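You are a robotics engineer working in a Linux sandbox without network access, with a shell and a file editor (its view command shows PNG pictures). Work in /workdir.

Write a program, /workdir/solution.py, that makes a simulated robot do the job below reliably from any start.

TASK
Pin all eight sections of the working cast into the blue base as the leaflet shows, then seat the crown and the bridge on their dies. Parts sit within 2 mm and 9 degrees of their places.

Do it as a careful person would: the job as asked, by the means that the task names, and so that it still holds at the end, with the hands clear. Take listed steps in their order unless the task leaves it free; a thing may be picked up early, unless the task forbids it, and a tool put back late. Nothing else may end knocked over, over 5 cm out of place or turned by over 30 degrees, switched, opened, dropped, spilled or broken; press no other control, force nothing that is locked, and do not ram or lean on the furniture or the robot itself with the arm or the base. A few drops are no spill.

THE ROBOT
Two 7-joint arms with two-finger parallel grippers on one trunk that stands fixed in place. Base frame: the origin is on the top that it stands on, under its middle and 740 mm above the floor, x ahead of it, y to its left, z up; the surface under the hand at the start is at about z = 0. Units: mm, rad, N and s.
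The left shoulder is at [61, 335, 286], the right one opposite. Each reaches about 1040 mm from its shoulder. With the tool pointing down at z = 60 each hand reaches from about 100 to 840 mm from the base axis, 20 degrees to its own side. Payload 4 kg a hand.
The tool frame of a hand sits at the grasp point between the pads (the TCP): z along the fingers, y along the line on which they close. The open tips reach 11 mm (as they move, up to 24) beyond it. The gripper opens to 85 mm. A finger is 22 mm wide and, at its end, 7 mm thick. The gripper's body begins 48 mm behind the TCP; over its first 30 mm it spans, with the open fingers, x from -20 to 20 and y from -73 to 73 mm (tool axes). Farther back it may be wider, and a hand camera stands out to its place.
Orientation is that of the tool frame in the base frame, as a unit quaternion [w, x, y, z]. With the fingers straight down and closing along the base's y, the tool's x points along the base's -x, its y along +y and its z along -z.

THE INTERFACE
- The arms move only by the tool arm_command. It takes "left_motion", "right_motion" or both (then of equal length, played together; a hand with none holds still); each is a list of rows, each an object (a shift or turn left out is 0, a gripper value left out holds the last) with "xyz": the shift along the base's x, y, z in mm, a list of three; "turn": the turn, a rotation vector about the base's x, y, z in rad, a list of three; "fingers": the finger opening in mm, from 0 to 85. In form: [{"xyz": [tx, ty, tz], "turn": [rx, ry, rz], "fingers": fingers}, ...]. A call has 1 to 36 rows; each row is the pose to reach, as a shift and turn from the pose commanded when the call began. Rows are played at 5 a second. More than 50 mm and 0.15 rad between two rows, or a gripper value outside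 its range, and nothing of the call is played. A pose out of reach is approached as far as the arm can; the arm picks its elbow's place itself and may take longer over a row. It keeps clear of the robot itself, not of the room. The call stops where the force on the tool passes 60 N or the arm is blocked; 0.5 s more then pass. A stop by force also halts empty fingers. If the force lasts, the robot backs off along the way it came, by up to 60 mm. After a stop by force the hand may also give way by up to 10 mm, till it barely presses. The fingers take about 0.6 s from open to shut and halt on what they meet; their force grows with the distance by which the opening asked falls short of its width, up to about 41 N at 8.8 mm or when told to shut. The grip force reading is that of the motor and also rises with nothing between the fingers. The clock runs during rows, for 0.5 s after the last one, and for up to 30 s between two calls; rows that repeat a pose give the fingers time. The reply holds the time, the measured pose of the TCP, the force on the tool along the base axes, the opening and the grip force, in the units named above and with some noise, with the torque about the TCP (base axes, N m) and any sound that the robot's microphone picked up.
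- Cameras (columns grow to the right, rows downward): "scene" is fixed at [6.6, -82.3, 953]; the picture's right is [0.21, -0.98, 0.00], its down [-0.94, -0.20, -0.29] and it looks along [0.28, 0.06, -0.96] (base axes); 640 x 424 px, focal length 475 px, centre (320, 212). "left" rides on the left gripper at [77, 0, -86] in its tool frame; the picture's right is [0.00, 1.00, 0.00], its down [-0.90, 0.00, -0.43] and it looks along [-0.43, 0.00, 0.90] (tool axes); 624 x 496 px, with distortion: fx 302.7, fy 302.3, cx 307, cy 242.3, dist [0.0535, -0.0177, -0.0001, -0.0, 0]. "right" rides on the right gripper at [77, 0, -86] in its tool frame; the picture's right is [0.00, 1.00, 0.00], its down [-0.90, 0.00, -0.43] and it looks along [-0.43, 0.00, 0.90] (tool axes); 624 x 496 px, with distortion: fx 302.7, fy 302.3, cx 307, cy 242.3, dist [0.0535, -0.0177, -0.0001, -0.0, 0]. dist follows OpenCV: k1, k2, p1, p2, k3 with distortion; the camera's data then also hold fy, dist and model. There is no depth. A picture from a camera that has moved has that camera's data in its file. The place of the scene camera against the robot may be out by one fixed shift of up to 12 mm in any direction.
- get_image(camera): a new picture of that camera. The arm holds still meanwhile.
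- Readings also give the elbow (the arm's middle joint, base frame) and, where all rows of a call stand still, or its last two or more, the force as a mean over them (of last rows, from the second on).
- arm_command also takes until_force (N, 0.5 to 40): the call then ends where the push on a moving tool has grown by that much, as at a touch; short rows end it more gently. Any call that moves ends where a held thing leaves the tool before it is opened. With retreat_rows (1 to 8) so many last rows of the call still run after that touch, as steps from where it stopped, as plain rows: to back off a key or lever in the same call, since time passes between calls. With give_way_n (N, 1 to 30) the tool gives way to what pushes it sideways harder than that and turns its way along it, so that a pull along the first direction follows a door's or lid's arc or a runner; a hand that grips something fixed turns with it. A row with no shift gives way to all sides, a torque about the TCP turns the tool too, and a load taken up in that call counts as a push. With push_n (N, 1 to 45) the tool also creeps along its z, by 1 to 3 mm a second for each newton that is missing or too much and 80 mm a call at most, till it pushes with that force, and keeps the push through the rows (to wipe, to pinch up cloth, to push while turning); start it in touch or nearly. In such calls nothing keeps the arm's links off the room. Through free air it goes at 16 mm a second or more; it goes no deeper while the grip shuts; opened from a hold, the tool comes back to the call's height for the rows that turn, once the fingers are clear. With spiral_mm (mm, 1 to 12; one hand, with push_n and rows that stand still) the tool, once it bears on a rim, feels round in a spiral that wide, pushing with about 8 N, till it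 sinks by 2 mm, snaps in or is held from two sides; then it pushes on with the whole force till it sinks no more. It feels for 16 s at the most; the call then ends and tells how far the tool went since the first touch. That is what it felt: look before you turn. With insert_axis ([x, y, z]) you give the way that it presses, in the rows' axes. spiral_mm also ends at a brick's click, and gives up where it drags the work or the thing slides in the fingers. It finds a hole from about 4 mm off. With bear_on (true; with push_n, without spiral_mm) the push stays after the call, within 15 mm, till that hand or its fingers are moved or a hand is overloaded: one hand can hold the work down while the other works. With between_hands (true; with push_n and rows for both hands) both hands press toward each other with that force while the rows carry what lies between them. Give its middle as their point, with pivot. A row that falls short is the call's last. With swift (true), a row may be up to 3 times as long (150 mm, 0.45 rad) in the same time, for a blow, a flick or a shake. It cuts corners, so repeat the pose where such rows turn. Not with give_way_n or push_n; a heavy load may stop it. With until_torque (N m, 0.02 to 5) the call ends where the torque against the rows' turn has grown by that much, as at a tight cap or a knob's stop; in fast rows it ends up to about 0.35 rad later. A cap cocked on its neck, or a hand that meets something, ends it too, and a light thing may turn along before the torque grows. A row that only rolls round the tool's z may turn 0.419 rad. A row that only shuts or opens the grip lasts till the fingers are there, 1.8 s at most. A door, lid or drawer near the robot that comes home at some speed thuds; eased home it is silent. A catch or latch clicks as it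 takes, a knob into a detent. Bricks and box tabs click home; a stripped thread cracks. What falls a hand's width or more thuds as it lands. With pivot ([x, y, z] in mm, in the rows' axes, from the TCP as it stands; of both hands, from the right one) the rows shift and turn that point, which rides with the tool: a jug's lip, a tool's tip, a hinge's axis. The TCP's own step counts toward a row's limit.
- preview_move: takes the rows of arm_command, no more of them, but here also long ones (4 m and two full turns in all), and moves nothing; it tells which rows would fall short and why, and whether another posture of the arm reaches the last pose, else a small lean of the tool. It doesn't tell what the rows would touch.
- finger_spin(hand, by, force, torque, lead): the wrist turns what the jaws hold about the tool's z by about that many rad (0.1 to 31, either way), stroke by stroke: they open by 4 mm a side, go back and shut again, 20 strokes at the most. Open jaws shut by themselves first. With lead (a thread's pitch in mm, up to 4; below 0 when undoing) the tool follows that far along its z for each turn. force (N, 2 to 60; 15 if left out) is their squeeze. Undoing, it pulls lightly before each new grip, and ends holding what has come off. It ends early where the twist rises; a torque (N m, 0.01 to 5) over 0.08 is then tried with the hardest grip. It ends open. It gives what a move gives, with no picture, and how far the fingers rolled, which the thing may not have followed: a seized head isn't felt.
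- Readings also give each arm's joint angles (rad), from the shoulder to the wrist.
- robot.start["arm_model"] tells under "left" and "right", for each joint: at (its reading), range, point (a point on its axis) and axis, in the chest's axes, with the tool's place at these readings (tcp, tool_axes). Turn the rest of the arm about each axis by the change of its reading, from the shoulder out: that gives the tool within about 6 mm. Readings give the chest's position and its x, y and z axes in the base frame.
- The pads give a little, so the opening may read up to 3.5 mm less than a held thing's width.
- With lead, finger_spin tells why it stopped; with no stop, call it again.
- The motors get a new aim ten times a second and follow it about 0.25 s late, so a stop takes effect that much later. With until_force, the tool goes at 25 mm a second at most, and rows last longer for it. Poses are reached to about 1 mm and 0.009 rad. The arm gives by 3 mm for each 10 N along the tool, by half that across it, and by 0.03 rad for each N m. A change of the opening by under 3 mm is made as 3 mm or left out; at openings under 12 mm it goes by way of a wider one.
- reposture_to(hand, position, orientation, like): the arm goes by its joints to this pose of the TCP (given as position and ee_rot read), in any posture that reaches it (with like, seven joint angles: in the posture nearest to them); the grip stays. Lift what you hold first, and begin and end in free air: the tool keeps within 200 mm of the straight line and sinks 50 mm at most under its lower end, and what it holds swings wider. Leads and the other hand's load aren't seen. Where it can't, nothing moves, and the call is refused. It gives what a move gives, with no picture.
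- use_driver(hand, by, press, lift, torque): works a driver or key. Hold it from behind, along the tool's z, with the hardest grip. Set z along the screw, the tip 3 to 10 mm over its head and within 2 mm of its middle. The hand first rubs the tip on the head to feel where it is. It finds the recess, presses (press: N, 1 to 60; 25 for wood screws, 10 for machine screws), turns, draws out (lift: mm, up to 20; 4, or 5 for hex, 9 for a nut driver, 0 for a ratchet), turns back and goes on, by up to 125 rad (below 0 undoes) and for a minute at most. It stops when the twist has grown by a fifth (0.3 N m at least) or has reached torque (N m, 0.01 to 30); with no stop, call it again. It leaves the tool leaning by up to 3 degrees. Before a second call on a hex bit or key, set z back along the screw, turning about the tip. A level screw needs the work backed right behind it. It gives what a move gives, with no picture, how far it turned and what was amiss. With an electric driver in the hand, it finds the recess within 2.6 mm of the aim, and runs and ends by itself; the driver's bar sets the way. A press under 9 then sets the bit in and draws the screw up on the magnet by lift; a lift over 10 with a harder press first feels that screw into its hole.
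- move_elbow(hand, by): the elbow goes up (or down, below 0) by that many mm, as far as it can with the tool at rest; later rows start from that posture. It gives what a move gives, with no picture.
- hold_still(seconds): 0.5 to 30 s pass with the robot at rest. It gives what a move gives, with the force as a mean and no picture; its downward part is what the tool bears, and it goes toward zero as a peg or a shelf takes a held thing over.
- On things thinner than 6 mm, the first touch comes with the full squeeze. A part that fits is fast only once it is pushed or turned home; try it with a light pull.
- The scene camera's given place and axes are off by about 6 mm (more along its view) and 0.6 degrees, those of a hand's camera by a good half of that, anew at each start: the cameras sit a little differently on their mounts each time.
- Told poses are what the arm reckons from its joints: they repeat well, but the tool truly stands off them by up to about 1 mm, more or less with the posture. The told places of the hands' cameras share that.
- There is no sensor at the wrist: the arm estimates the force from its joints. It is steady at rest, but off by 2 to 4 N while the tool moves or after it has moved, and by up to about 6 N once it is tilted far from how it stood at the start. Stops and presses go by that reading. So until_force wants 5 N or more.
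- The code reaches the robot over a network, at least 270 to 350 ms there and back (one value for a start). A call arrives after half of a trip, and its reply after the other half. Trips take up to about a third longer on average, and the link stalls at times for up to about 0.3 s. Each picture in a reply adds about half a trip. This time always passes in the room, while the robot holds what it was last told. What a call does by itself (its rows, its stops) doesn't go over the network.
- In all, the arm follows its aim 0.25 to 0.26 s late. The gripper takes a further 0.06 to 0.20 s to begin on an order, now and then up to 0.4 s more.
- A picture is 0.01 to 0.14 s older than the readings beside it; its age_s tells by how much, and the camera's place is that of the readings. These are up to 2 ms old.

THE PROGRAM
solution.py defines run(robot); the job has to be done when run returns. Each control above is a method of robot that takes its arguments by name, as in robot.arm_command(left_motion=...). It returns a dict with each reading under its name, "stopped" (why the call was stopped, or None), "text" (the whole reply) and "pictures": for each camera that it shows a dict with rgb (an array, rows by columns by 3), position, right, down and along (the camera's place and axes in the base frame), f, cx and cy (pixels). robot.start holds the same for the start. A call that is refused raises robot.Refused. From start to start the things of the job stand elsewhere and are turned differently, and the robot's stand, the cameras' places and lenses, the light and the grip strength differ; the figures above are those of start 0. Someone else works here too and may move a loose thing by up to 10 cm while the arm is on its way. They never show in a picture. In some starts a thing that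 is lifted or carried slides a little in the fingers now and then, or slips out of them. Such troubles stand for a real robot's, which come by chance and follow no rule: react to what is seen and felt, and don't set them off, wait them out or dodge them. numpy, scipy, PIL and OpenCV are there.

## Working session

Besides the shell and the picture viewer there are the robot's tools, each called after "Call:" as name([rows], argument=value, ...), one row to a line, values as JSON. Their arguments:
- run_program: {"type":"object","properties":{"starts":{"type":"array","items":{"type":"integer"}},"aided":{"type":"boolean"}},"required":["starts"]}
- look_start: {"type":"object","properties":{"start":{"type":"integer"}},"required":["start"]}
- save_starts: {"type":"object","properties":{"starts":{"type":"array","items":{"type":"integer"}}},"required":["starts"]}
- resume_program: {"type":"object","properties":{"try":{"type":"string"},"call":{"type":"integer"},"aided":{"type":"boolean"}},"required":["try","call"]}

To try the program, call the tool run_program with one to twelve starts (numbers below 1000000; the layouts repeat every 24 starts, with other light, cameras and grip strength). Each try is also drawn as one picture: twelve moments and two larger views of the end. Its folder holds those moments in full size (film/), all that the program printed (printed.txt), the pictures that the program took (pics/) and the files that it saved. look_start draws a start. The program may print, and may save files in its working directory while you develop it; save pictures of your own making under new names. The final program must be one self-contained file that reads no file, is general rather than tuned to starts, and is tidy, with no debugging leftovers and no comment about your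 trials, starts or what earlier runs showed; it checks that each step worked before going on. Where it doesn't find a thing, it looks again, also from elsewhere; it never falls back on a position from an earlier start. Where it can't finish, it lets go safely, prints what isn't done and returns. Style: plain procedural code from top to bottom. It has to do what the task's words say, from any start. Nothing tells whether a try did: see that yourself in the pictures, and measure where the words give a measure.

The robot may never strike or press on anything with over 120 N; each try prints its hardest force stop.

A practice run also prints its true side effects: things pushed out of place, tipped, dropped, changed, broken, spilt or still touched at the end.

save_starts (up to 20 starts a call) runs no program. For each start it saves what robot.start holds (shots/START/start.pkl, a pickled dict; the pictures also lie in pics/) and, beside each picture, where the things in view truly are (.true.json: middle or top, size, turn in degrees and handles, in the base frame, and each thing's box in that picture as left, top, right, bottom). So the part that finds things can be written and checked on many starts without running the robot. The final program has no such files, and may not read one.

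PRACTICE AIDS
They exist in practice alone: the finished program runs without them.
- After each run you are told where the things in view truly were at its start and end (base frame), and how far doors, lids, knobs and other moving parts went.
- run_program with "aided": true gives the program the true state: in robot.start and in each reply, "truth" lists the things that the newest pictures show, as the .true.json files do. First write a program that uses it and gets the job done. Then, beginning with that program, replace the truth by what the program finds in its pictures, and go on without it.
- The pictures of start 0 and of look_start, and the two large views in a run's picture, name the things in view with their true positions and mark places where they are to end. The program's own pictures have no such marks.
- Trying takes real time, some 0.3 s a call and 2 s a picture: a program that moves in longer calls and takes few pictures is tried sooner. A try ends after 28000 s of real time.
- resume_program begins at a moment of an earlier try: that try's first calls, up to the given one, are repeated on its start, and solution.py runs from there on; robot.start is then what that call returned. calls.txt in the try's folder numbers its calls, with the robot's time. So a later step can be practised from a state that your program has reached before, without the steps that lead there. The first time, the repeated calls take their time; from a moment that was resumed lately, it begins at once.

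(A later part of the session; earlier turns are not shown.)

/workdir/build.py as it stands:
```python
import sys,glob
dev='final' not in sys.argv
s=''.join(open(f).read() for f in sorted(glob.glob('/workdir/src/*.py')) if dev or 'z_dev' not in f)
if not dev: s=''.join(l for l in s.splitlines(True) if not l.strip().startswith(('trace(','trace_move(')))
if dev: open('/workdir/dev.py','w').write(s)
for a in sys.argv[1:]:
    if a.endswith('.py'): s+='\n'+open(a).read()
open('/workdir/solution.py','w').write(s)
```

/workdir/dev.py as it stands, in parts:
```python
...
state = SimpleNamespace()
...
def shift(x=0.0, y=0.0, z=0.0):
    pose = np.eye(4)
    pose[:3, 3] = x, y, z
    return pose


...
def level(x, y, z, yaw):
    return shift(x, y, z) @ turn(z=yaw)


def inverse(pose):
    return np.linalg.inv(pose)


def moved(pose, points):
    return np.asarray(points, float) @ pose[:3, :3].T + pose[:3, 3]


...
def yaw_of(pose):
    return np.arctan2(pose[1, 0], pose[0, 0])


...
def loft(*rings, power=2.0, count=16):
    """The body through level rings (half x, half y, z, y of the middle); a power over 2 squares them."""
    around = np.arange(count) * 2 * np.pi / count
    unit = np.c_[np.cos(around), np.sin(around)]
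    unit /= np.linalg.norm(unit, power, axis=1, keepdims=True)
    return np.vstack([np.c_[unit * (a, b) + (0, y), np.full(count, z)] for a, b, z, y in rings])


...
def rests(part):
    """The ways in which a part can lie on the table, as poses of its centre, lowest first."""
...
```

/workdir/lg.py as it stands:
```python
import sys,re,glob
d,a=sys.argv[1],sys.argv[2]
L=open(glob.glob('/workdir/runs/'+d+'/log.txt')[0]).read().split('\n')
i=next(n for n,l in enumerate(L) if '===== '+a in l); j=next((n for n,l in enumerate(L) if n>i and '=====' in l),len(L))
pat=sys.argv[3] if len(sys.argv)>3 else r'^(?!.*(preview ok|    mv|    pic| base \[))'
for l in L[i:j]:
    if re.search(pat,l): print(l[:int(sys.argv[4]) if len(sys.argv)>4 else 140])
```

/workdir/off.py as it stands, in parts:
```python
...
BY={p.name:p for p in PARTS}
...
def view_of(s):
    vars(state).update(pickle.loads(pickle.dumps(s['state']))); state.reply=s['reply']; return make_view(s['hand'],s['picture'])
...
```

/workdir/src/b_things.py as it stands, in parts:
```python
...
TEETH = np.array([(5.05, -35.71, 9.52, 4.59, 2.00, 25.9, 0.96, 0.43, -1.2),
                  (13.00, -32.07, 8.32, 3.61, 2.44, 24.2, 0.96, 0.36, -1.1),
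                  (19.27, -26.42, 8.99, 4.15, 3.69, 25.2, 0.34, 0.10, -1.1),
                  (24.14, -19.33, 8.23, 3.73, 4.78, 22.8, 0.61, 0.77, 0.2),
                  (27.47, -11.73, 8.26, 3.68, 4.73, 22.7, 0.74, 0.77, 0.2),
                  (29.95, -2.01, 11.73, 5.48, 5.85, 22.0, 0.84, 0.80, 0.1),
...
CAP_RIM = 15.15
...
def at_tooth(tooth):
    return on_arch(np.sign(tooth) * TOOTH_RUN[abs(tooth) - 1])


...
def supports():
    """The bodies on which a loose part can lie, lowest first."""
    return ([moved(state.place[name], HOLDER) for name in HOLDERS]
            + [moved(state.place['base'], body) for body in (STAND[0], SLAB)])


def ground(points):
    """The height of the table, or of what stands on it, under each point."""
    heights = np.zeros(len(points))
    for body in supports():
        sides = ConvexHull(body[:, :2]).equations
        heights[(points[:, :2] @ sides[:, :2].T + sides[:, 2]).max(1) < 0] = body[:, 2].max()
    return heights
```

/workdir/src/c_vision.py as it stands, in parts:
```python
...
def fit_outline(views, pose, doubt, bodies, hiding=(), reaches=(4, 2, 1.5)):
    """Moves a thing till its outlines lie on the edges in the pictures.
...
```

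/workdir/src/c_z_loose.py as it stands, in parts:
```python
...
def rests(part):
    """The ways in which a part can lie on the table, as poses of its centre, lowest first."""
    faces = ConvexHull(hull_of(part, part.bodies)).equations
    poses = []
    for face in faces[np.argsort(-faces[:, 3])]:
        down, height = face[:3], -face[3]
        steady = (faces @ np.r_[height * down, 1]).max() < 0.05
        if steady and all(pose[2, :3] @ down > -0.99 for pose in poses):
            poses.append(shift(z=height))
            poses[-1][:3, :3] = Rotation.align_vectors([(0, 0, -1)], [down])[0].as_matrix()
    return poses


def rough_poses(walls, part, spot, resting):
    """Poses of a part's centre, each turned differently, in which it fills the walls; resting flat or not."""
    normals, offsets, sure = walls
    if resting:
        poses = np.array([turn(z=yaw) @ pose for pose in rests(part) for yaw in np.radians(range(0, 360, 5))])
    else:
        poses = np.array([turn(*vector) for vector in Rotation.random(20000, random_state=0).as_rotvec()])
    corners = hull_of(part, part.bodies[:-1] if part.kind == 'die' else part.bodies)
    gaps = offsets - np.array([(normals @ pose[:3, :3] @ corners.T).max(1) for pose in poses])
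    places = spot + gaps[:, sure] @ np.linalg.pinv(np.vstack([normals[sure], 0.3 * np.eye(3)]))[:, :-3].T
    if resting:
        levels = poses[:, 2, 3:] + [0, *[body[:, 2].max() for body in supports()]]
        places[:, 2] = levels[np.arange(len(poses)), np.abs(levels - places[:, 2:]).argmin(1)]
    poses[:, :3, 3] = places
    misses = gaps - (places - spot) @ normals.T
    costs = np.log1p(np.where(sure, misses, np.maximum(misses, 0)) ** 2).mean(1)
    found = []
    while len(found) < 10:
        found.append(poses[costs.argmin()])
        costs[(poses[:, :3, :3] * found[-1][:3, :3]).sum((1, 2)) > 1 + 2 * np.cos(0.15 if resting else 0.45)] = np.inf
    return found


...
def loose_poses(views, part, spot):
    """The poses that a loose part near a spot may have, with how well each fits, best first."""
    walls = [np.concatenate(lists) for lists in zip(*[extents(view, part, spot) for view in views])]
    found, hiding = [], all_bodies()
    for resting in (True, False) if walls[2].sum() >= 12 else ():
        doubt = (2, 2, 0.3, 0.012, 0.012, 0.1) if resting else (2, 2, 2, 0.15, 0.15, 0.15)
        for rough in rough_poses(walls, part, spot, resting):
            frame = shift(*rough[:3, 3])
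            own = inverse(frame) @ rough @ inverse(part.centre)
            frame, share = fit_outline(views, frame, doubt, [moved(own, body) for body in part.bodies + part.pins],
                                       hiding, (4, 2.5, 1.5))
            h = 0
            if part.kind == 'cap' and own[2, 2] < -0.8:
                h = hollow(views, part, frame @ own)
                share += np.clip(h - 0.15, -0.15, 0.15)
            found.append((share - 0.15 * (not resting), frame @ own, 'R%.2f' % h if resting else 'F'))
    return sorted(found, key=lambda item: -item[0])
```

View /workdir/v/a.png

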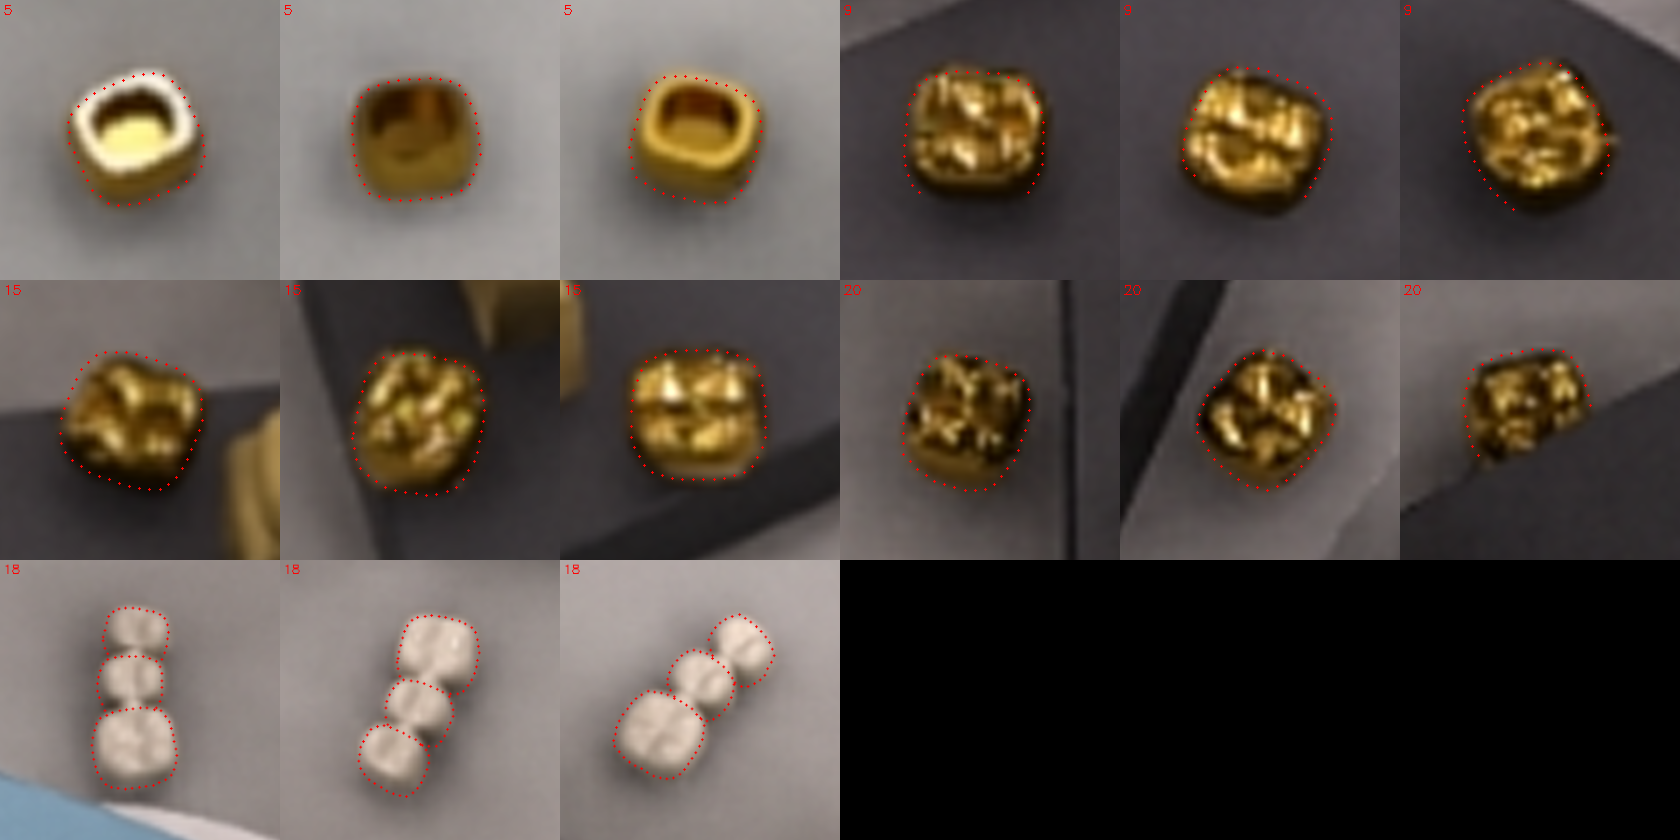

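```bash
cd /workdir && cat > t22.py <<'E'
from off import *
from scipy.optimize import minimize
F=pickle.load(open('falls.pkl','rb')); D=[]
for k in 5,9,15,20,18:
    f=F[k]; p=BY[f['name']]; t=f['truth']; V=[view_of(s) for s in f['near']]; state.where[p.name]=None
    r=[q for q in rests(p) if abs(np.degrees(np.arccos(q[2,2]))-t['tilt'])<8][0]; q=r@inverse(p.centre)
    D.append((p,t,V,level(*t['centre'][:2],ground(np.array([t['centre']]))[0],np.radians(t['yaw'])-yaw_of(q))@q,ground(np.array([t['centre']]))[0]))
def score(sa,sb,dz,rim,power):
    S=[]
    for p,t,V,q,g in D:
        B=[]
        for tooth in p.teeth:
            a,b,top,ta,tb,lean=TEETH[abs(tooth)-1,3:]; a-=sa; b-=sb
            B.append(moved(inverse(shift(z=-1)@p.seat)@at_tooth(tooth),loft((rim*a,(rim+.04)*b,CAP_RIM-dz,0),(a,b,7.65+.49*top,0),(a*(.72+.28*ta),b*(.72+.28*tb),2.85+.81*top,.6*lean),(a*ta,b*tb,top,lean),power=power)))
        q=shift(z=g-moved(q,np.vstack(B))[:,2].min())@q
        fr=shift(*t['centre']); own=inverse(fr)@q
        S.append(fit_outline(V,fr,(2,2,.2,1e-4,1e-4,1e-2),[moved(own,b) for b in B],(),(2.5,1.5))[1])
    return np.array(S)
x=[0,0,0,.84,3.7]; opts=[(0,.15,.3,.45),(0,.15,.3,.45,.6),(0,.4,.8),(.78,.84,.9),(2.8,3.2,3.7)]
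for it in range(2):
    for i,o in enumerate(opts):
        R=[score(*x[:i],v,*x[i+1:]) for v in o]; x[i]=o[int(np.argmax([r.mean() for r in R]))]
        if it: print(i,o,np.array([r.mean() for r in R]))
print(x,score(*x))
E
python t22.py; for r in 30 31 34; do python lg.py 023_start$r crown 'gap' 200 | awk '{for(i=1;i<NF;i++) if($i=="gap") printf "%s/%s ", $(i+1), $(i+2)}'; echo; python lg.py 023_start$r bridge 'gap' 200 | awk '{for(i=1;i<NF;i++) if($i=="gap") printf "%s/%s ", $(i+1), $(i+2)}'; echo; done;  python lg.py 023_start31 single 'gap' 200 | awk '{for(i=1;i<NF;i++) if($i=="gap") printf "%s/%s ", $(i+1), $(i+2)}'
```

```text
0 (0, 0.15, 0.3, 0.45) [0.58 0.53 0.52 0.49]
1 (0, 0.15, 0.3, 0.45, 0.6) [0.54 0.55 0.58 0.56 0.54]
2 (0, 0.4, 0.8) [0.58 0.52 0.49]
3 (0.78, 0.84, 0.9) [0.49 0.58 0.56]
4 (2.8, 3.2, 3.7) [0.51 0.54 0.58]
[0, 0.3, 0, 0.84, 3.7] [0.68 0.55 0.54 0.56 0.55]
70.4/0.1 19.2/0.0 19.2/0.0 19.2/0.0 19.2/0.1 19.2/0.0 13.2/0.0 11.6/18.1 11.6/18.5 11.6/18.4 11.6/18.4 11.6/18.3 11.6/18.3 11.6/18.1 12.8/0.0 18.0/0.0 18.0/0.0 70.4/0.1 70.4/0.3 
70.4/0.1 20.4/0.0 20.4/0.1 20.4/0.0 20.4/0.0 20.4/0.1 14.4/0.1 12.0/17.7 12.0/17.4 12.0/17.6 12.0/17.8 12.0/18.2 12.0/17.6 12.0/17.6 13.2/0.0 18.0/0.1 18.0/0.1 70.4/0.0 
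71.0/0.0 19.5/0.1 19.5/0.1 19.5/0.0 19.5/0.0 19.5/0.1 13.7/0.1 11.7/16.6 11.7/17.4 11.7/17.3 11.7/17.6 11.7/17.1 11.7/17.8 11.7/17.2 14.0/0.0 17.9/0.1 17.9/0.0 69.8/0.0 69.8/0.0 
69.8/0.1 19.9/0.2 19.9/0.1 19.9/0.1 19.9/0.1 19.9/0.1 14.0/0.1 12.1/15.7 12.1/16.3 12.1/20.6 12.1/20.6 12.1/20.9 12.1/20.5 12.1/20.6 13.3/0.1 17.9/0.1 17.9/0.2 71.0/0.0 
70.7/0.1 19.5/0.1 19.5/0.1 19.5/0.1 19.5/0.1 19.5/0.1 13.6/0.1 11.5/18.4 11.5/17.9 11.5/18.8 11.5/18.3 11.5/18.1 11.5/18.9 11.5/19.2 14.1/0.0 17.9/0.0 17.9/0.0 70.4/0.1 70.4/0.0 
70.1/0.0 20.0/0.2 20.0/0.0 20.0/0.0 20.0/0.1 20.0/0.0 14.1/0.1 12.0/17.2 12.0/17.5 12.0/16.8 12.0/18.0 12.0/17.1 12.0/17.8 12.0/17.5 14.4/0.1 18.4/0.1 18.4/0.1 70.7/0.1 
70.6/0.0 70.6/0.0 85.0/0.0 85.0/0.1 70.6/0.0 23.0/0.1 23.0/0.2 23.0/0.1 23.0/0.0 23.0/0.0 17.2/0.0 14.8/17.9 14.8/18.5 14.8/17.5 14.8/17.6 14.8/17.9 14.8/17.8 14.4/17.6 15.6/0.2 20.7/0.1 20.7/0.1 69.8/0.1 
```

```bash
cd /workdir && python - <<'E'
p='src/c_z_loose.py'; s=open(p).read()
s=s.replace("""    places = spot + gaps[:, sure] @ np.linalg.pinv(np.vstack([normals[sure], 0.3 * np.eye(3)]))[:, :-3].T
""","""    # Besides the place, the width of the blurred fringe round the part is unknown.
    slopes = np.c_[normals, np.ones(len(normals))]
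    fits = gaps[:, sure] @ np.linalg.pinv(np.vstack([slopes[sure], np.diag([0.3, 0.3, 0.3, 3])]))[:, :-4].T
    misses = gaps - fits @ slopes.T
    costs = np.log1p(np.where(sure, misses, np.maximum(misses, 0)) ** 2).mean(1)
    places = spot + fits[:, :3]
""")
a=s.index("    if resting:\n        levels"); b=s.index("    found = []\n    while len(found) < 10")
s=s[:a]+"""    if resting:
        levels = poses[:, 2, 3:] + [0, *[body[:, 2].max() for body in supports()]]
        z = levels[np.arange(len(poses)), np.abs(levels - places[:, 2:]).argmin(1)]
        costs += 0.01 * (z - places[:, 2]) ** 2 + 0.2 * np.log(poses[:, 2, 3])
        places[:, 2] = z
    poses[:, :3, 3] = places
"""+s[b:]
s=s.replace("np.cos(0.15 if resting else 0.45)","np.cos(0.45)").replace("len(found) < 10","len(found) < 12")
s=s.replace("(2, 2, 0.3, 0.012, 0.012, 0.1)","(2, 2, 0.3, 0.04, 0.04, 0.1)").replace(".max() < 0.05",".max() < 0.2")
s=s.replace("""            h = 0
""","""            corners = moved(frame @ own, np.vstack(part.bodies))
            sunk = max(-corners[:, 2].min(), *[-(np.c_[corners, np.ones(len(corners))] @ ConvexHull(body).equations.T).max(1).min() for body in supports()])
            share -= 0.1 * max(sunk - 1, 0)
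            h = 0
""")
open(p,'w').write(s)
E
python build.py; OMP_NUM_THREADS=1 python t20.py
```

```text
0 toothles [ 186. -249.    7.] tilt 90 yaw -71 | 0.80 t90 y-71 R0.00 e[ 0.7 -0.3  0. ] | 0.60 t90 y107 R0.00 | 0.49 t107 y-62 R0.00 | 3s
1 green di [207.  -9.   6.] tilt 90 yaw 83 | 0.75 t90 y79 R0.00 e[ 0.2  0.2 -0.4] | 0.67 t91 y91 R0.00 | 0.51 t89 y-96 R0.00 | 5s
2 bridge [ 250. -164.    4.] tilt 176 yaw -177 | 0.52 t80 y-172 R0.00 e[-0.8  1.7  1.7] | 0.50 t121 y5 R0.00 | 0.47 t0 y-176 R0.00 | 3s
3 incisor  [93. 43. 11.] tilt 104 yaw 119 | 0.57 t104 y119 R0.00 e[-0.1  0.9  0. ] | 0.30 t102 y-61 R0.00 | 0.17 t88 y118 R0.00 | 5s
4 red die [ 245. -134.   70.] tilt 115 yaw 145 | 0.67 t113 y145 R0.00 e[0.1 0.6 0.2] | 0.47 t113 y-37 R0.00 | 0.35 t114 y-31 F | 4s
5 crown [ 342. -109.    4.] tilt 180 yaw -55 | 0.84 t180 y126 R0.54 e[-0.1  0.  -0.7] | 0.83 t180 y-55 R0.54 | 0.78 t180 y-145 R0.48 | 3s
6 two-mola [ 258. -255.   26.] tilt 101 yaw 180 | 0.72 t100 y180 R0.00 e[ 0.4  0.1 -0.2] | 0.67 t98 y-0 R0.00 | 0.32 t98 y-0 R0.00 | 4s
7 single m [215.  35.   8.] tilt 101 yaw 98 | 0.65 t99 y98 R0.00 e[-0.6  0.4 -0.3] | 0.63 t98 y-82 R0.00 | 0.41 t92 y-130 R0.00 | 3s
8 blue die [ 105. -201.    4.] tilt 90 yaw -88 | 0.74 t90 y-87 R0.00 e[ 0.5  0.7 -0.2] | 0.67 t91 y-81 R0.00 | 0.45 t90 y91 R0.00 | 4s
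9 crown [ 239. -113.   22.] tilt 0 yaw -103 | 0.46 t0 y81 R0.00 e[-0.2 -0.4 -0.7] | 0.45 t0 y169 R0.00 | 0.44 t0 y-10 R0.00 | 4s
10 blue die [ 249. -208.   69.] tilt 90 yaw -44 | 0.70 t90 y-43 R0.00 e[ 0.1 -0.6  0.4] | 0.53 t91 y136 R0.00 | 0.38 t91 y136 F | 5s
11 green di [ 219. -146.    5.] tilt 90 yaw -44 | 0.75 t91 y-38 R0.00 e[-0.3 -0.4  0.4] | 0.68 t90 y-52 R0.00 | 0.56 t91 y139 F | 5s
12 incisor  [ 92. -75.  10.] tilt 109 yaw -160 | 0.62 t111 y-160 R0.00 e[0.2 0.4 0.7] | 0.30 t91 y-158 R0.00 | 0.26 t102 y19 R0.00 | 6s
13 blue die [285. 396.  22.] tilt 90 yaw 44 | 0.59 t90 y47 R0.00 e[-0.2  0.3 -0.2] | 0.58 t90 y45 R0.00 | 0.31 t89 y44 R0.00 | 4s
14 toothles [179.  51.  25.] tilt 90 yaw -164 | 0.81 t89 y-163 R0.00 e[-0.6 -0.3  0.3] | 0.54 t107 y-162 R0.00 | 0.50 t90 y16 R0.00 | 4s
15 crown [286. 307.  22.] tilt 0 yaw -100 | 0.43 t0 y-4 R0.00 e[ 0.5  0.6 -0.7] | 0.43 t0 y79 R0.00 | 0.38 t0 y-101 R0.00 | 5s
16 three-to [238. 109.  12.] tilt 90 yaw 43 | 0.63 t91 y40 R0.00 e[-0.3 -0.3 -0.1] | 0.31 t90 y-146 R0.00 | 0.27 t100 y35 R0.00 | 4s
17 two-mola [204.  19.  35.] tilt 0 yaw -76 | 0.68 t1 y104 R0.00 e[-0.1  0.2 -0.6] | 0.67 t2 y-76 R0.00 | 0.34 t178 y-75 R0.00 | 6s
18 bridge [289. 118.   4.] tilt 0 yaw 119 | 0.44 t0 y119 R0.00 e[ 0.4 -0.2 -0.1] | 0.40 t122 y122 R0.00 | 0.40 t80 y122 R0.00 | 4s
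19 incisor  [251. 365.  26.] tilt 0 yaw -76 | 0.42 t2 y-77 F e[-0.5  0.4 -0.7] | 0.15 t116 y106 R0.00 | 0.14 t177 y106 R0.00 | 5s
20 crown [ 187. -150.    4.] tilt 0 yaw 152 | 0.66 t0 y-26 R0.00 e[ 0.9  0.1 -0.7] | 0.58 t0 y154 R0.00 | 0.57 t0 y66 R0.00 | 4s
21 incisor  [ 137. -202.   11.] tilt 104 yaw 12 | 0.59 t105 y12 R0.00 e[0.7 0.5 0.1] | 0.25 t112 y-167 R0.00 | 0.19 t91 y-170 R0.00 | 5s
22 bridge [ 208. -257.    4.] tilt 176 yaw 114 | 0.31 t99 y76 R0.00 e[ 3.  -2.4  9.4] | 0.29 t74 y-102 F | 0.28 t97 y-96 R0.00 | 3s
23 blue die [ 190. -173.    4.] tilt 90 yaw -180 | 0.29 t91 y-179 R0.00 e[-1.5  5.8  3.4] | 0.27 t90 y1 R0.00 | 0.27 t90 y4 R0.00 | 4s
24 toothles [ 225. -261.    4.] tilt 90 yaw -177 | 0.72 t90 y-172 R0.00 e[ 0.6 -0.  -0.2] | 0.58 t90 y-175 R0.00 | 0.47 t90 y176 R0.00 | 2s
25 two-mola [ 334. -238.    7.] tilt 90 yaw 114 | 0.54 t93 y-66 R0.00 e[0.4 0.8 0.2] | 0.50 t92 y114 R0.00 | 0.28 t92 y-22 R0.00 | 4s
26 red die [ 259. -212.   69.] tilt 90 yaw -176 | 0.67 t91 y-177 R0.00 e[1.  0.8 0.3] | 0.45 t90 y5 R0.00 | 0.36 t91 y4 R0.00 | 4s
```

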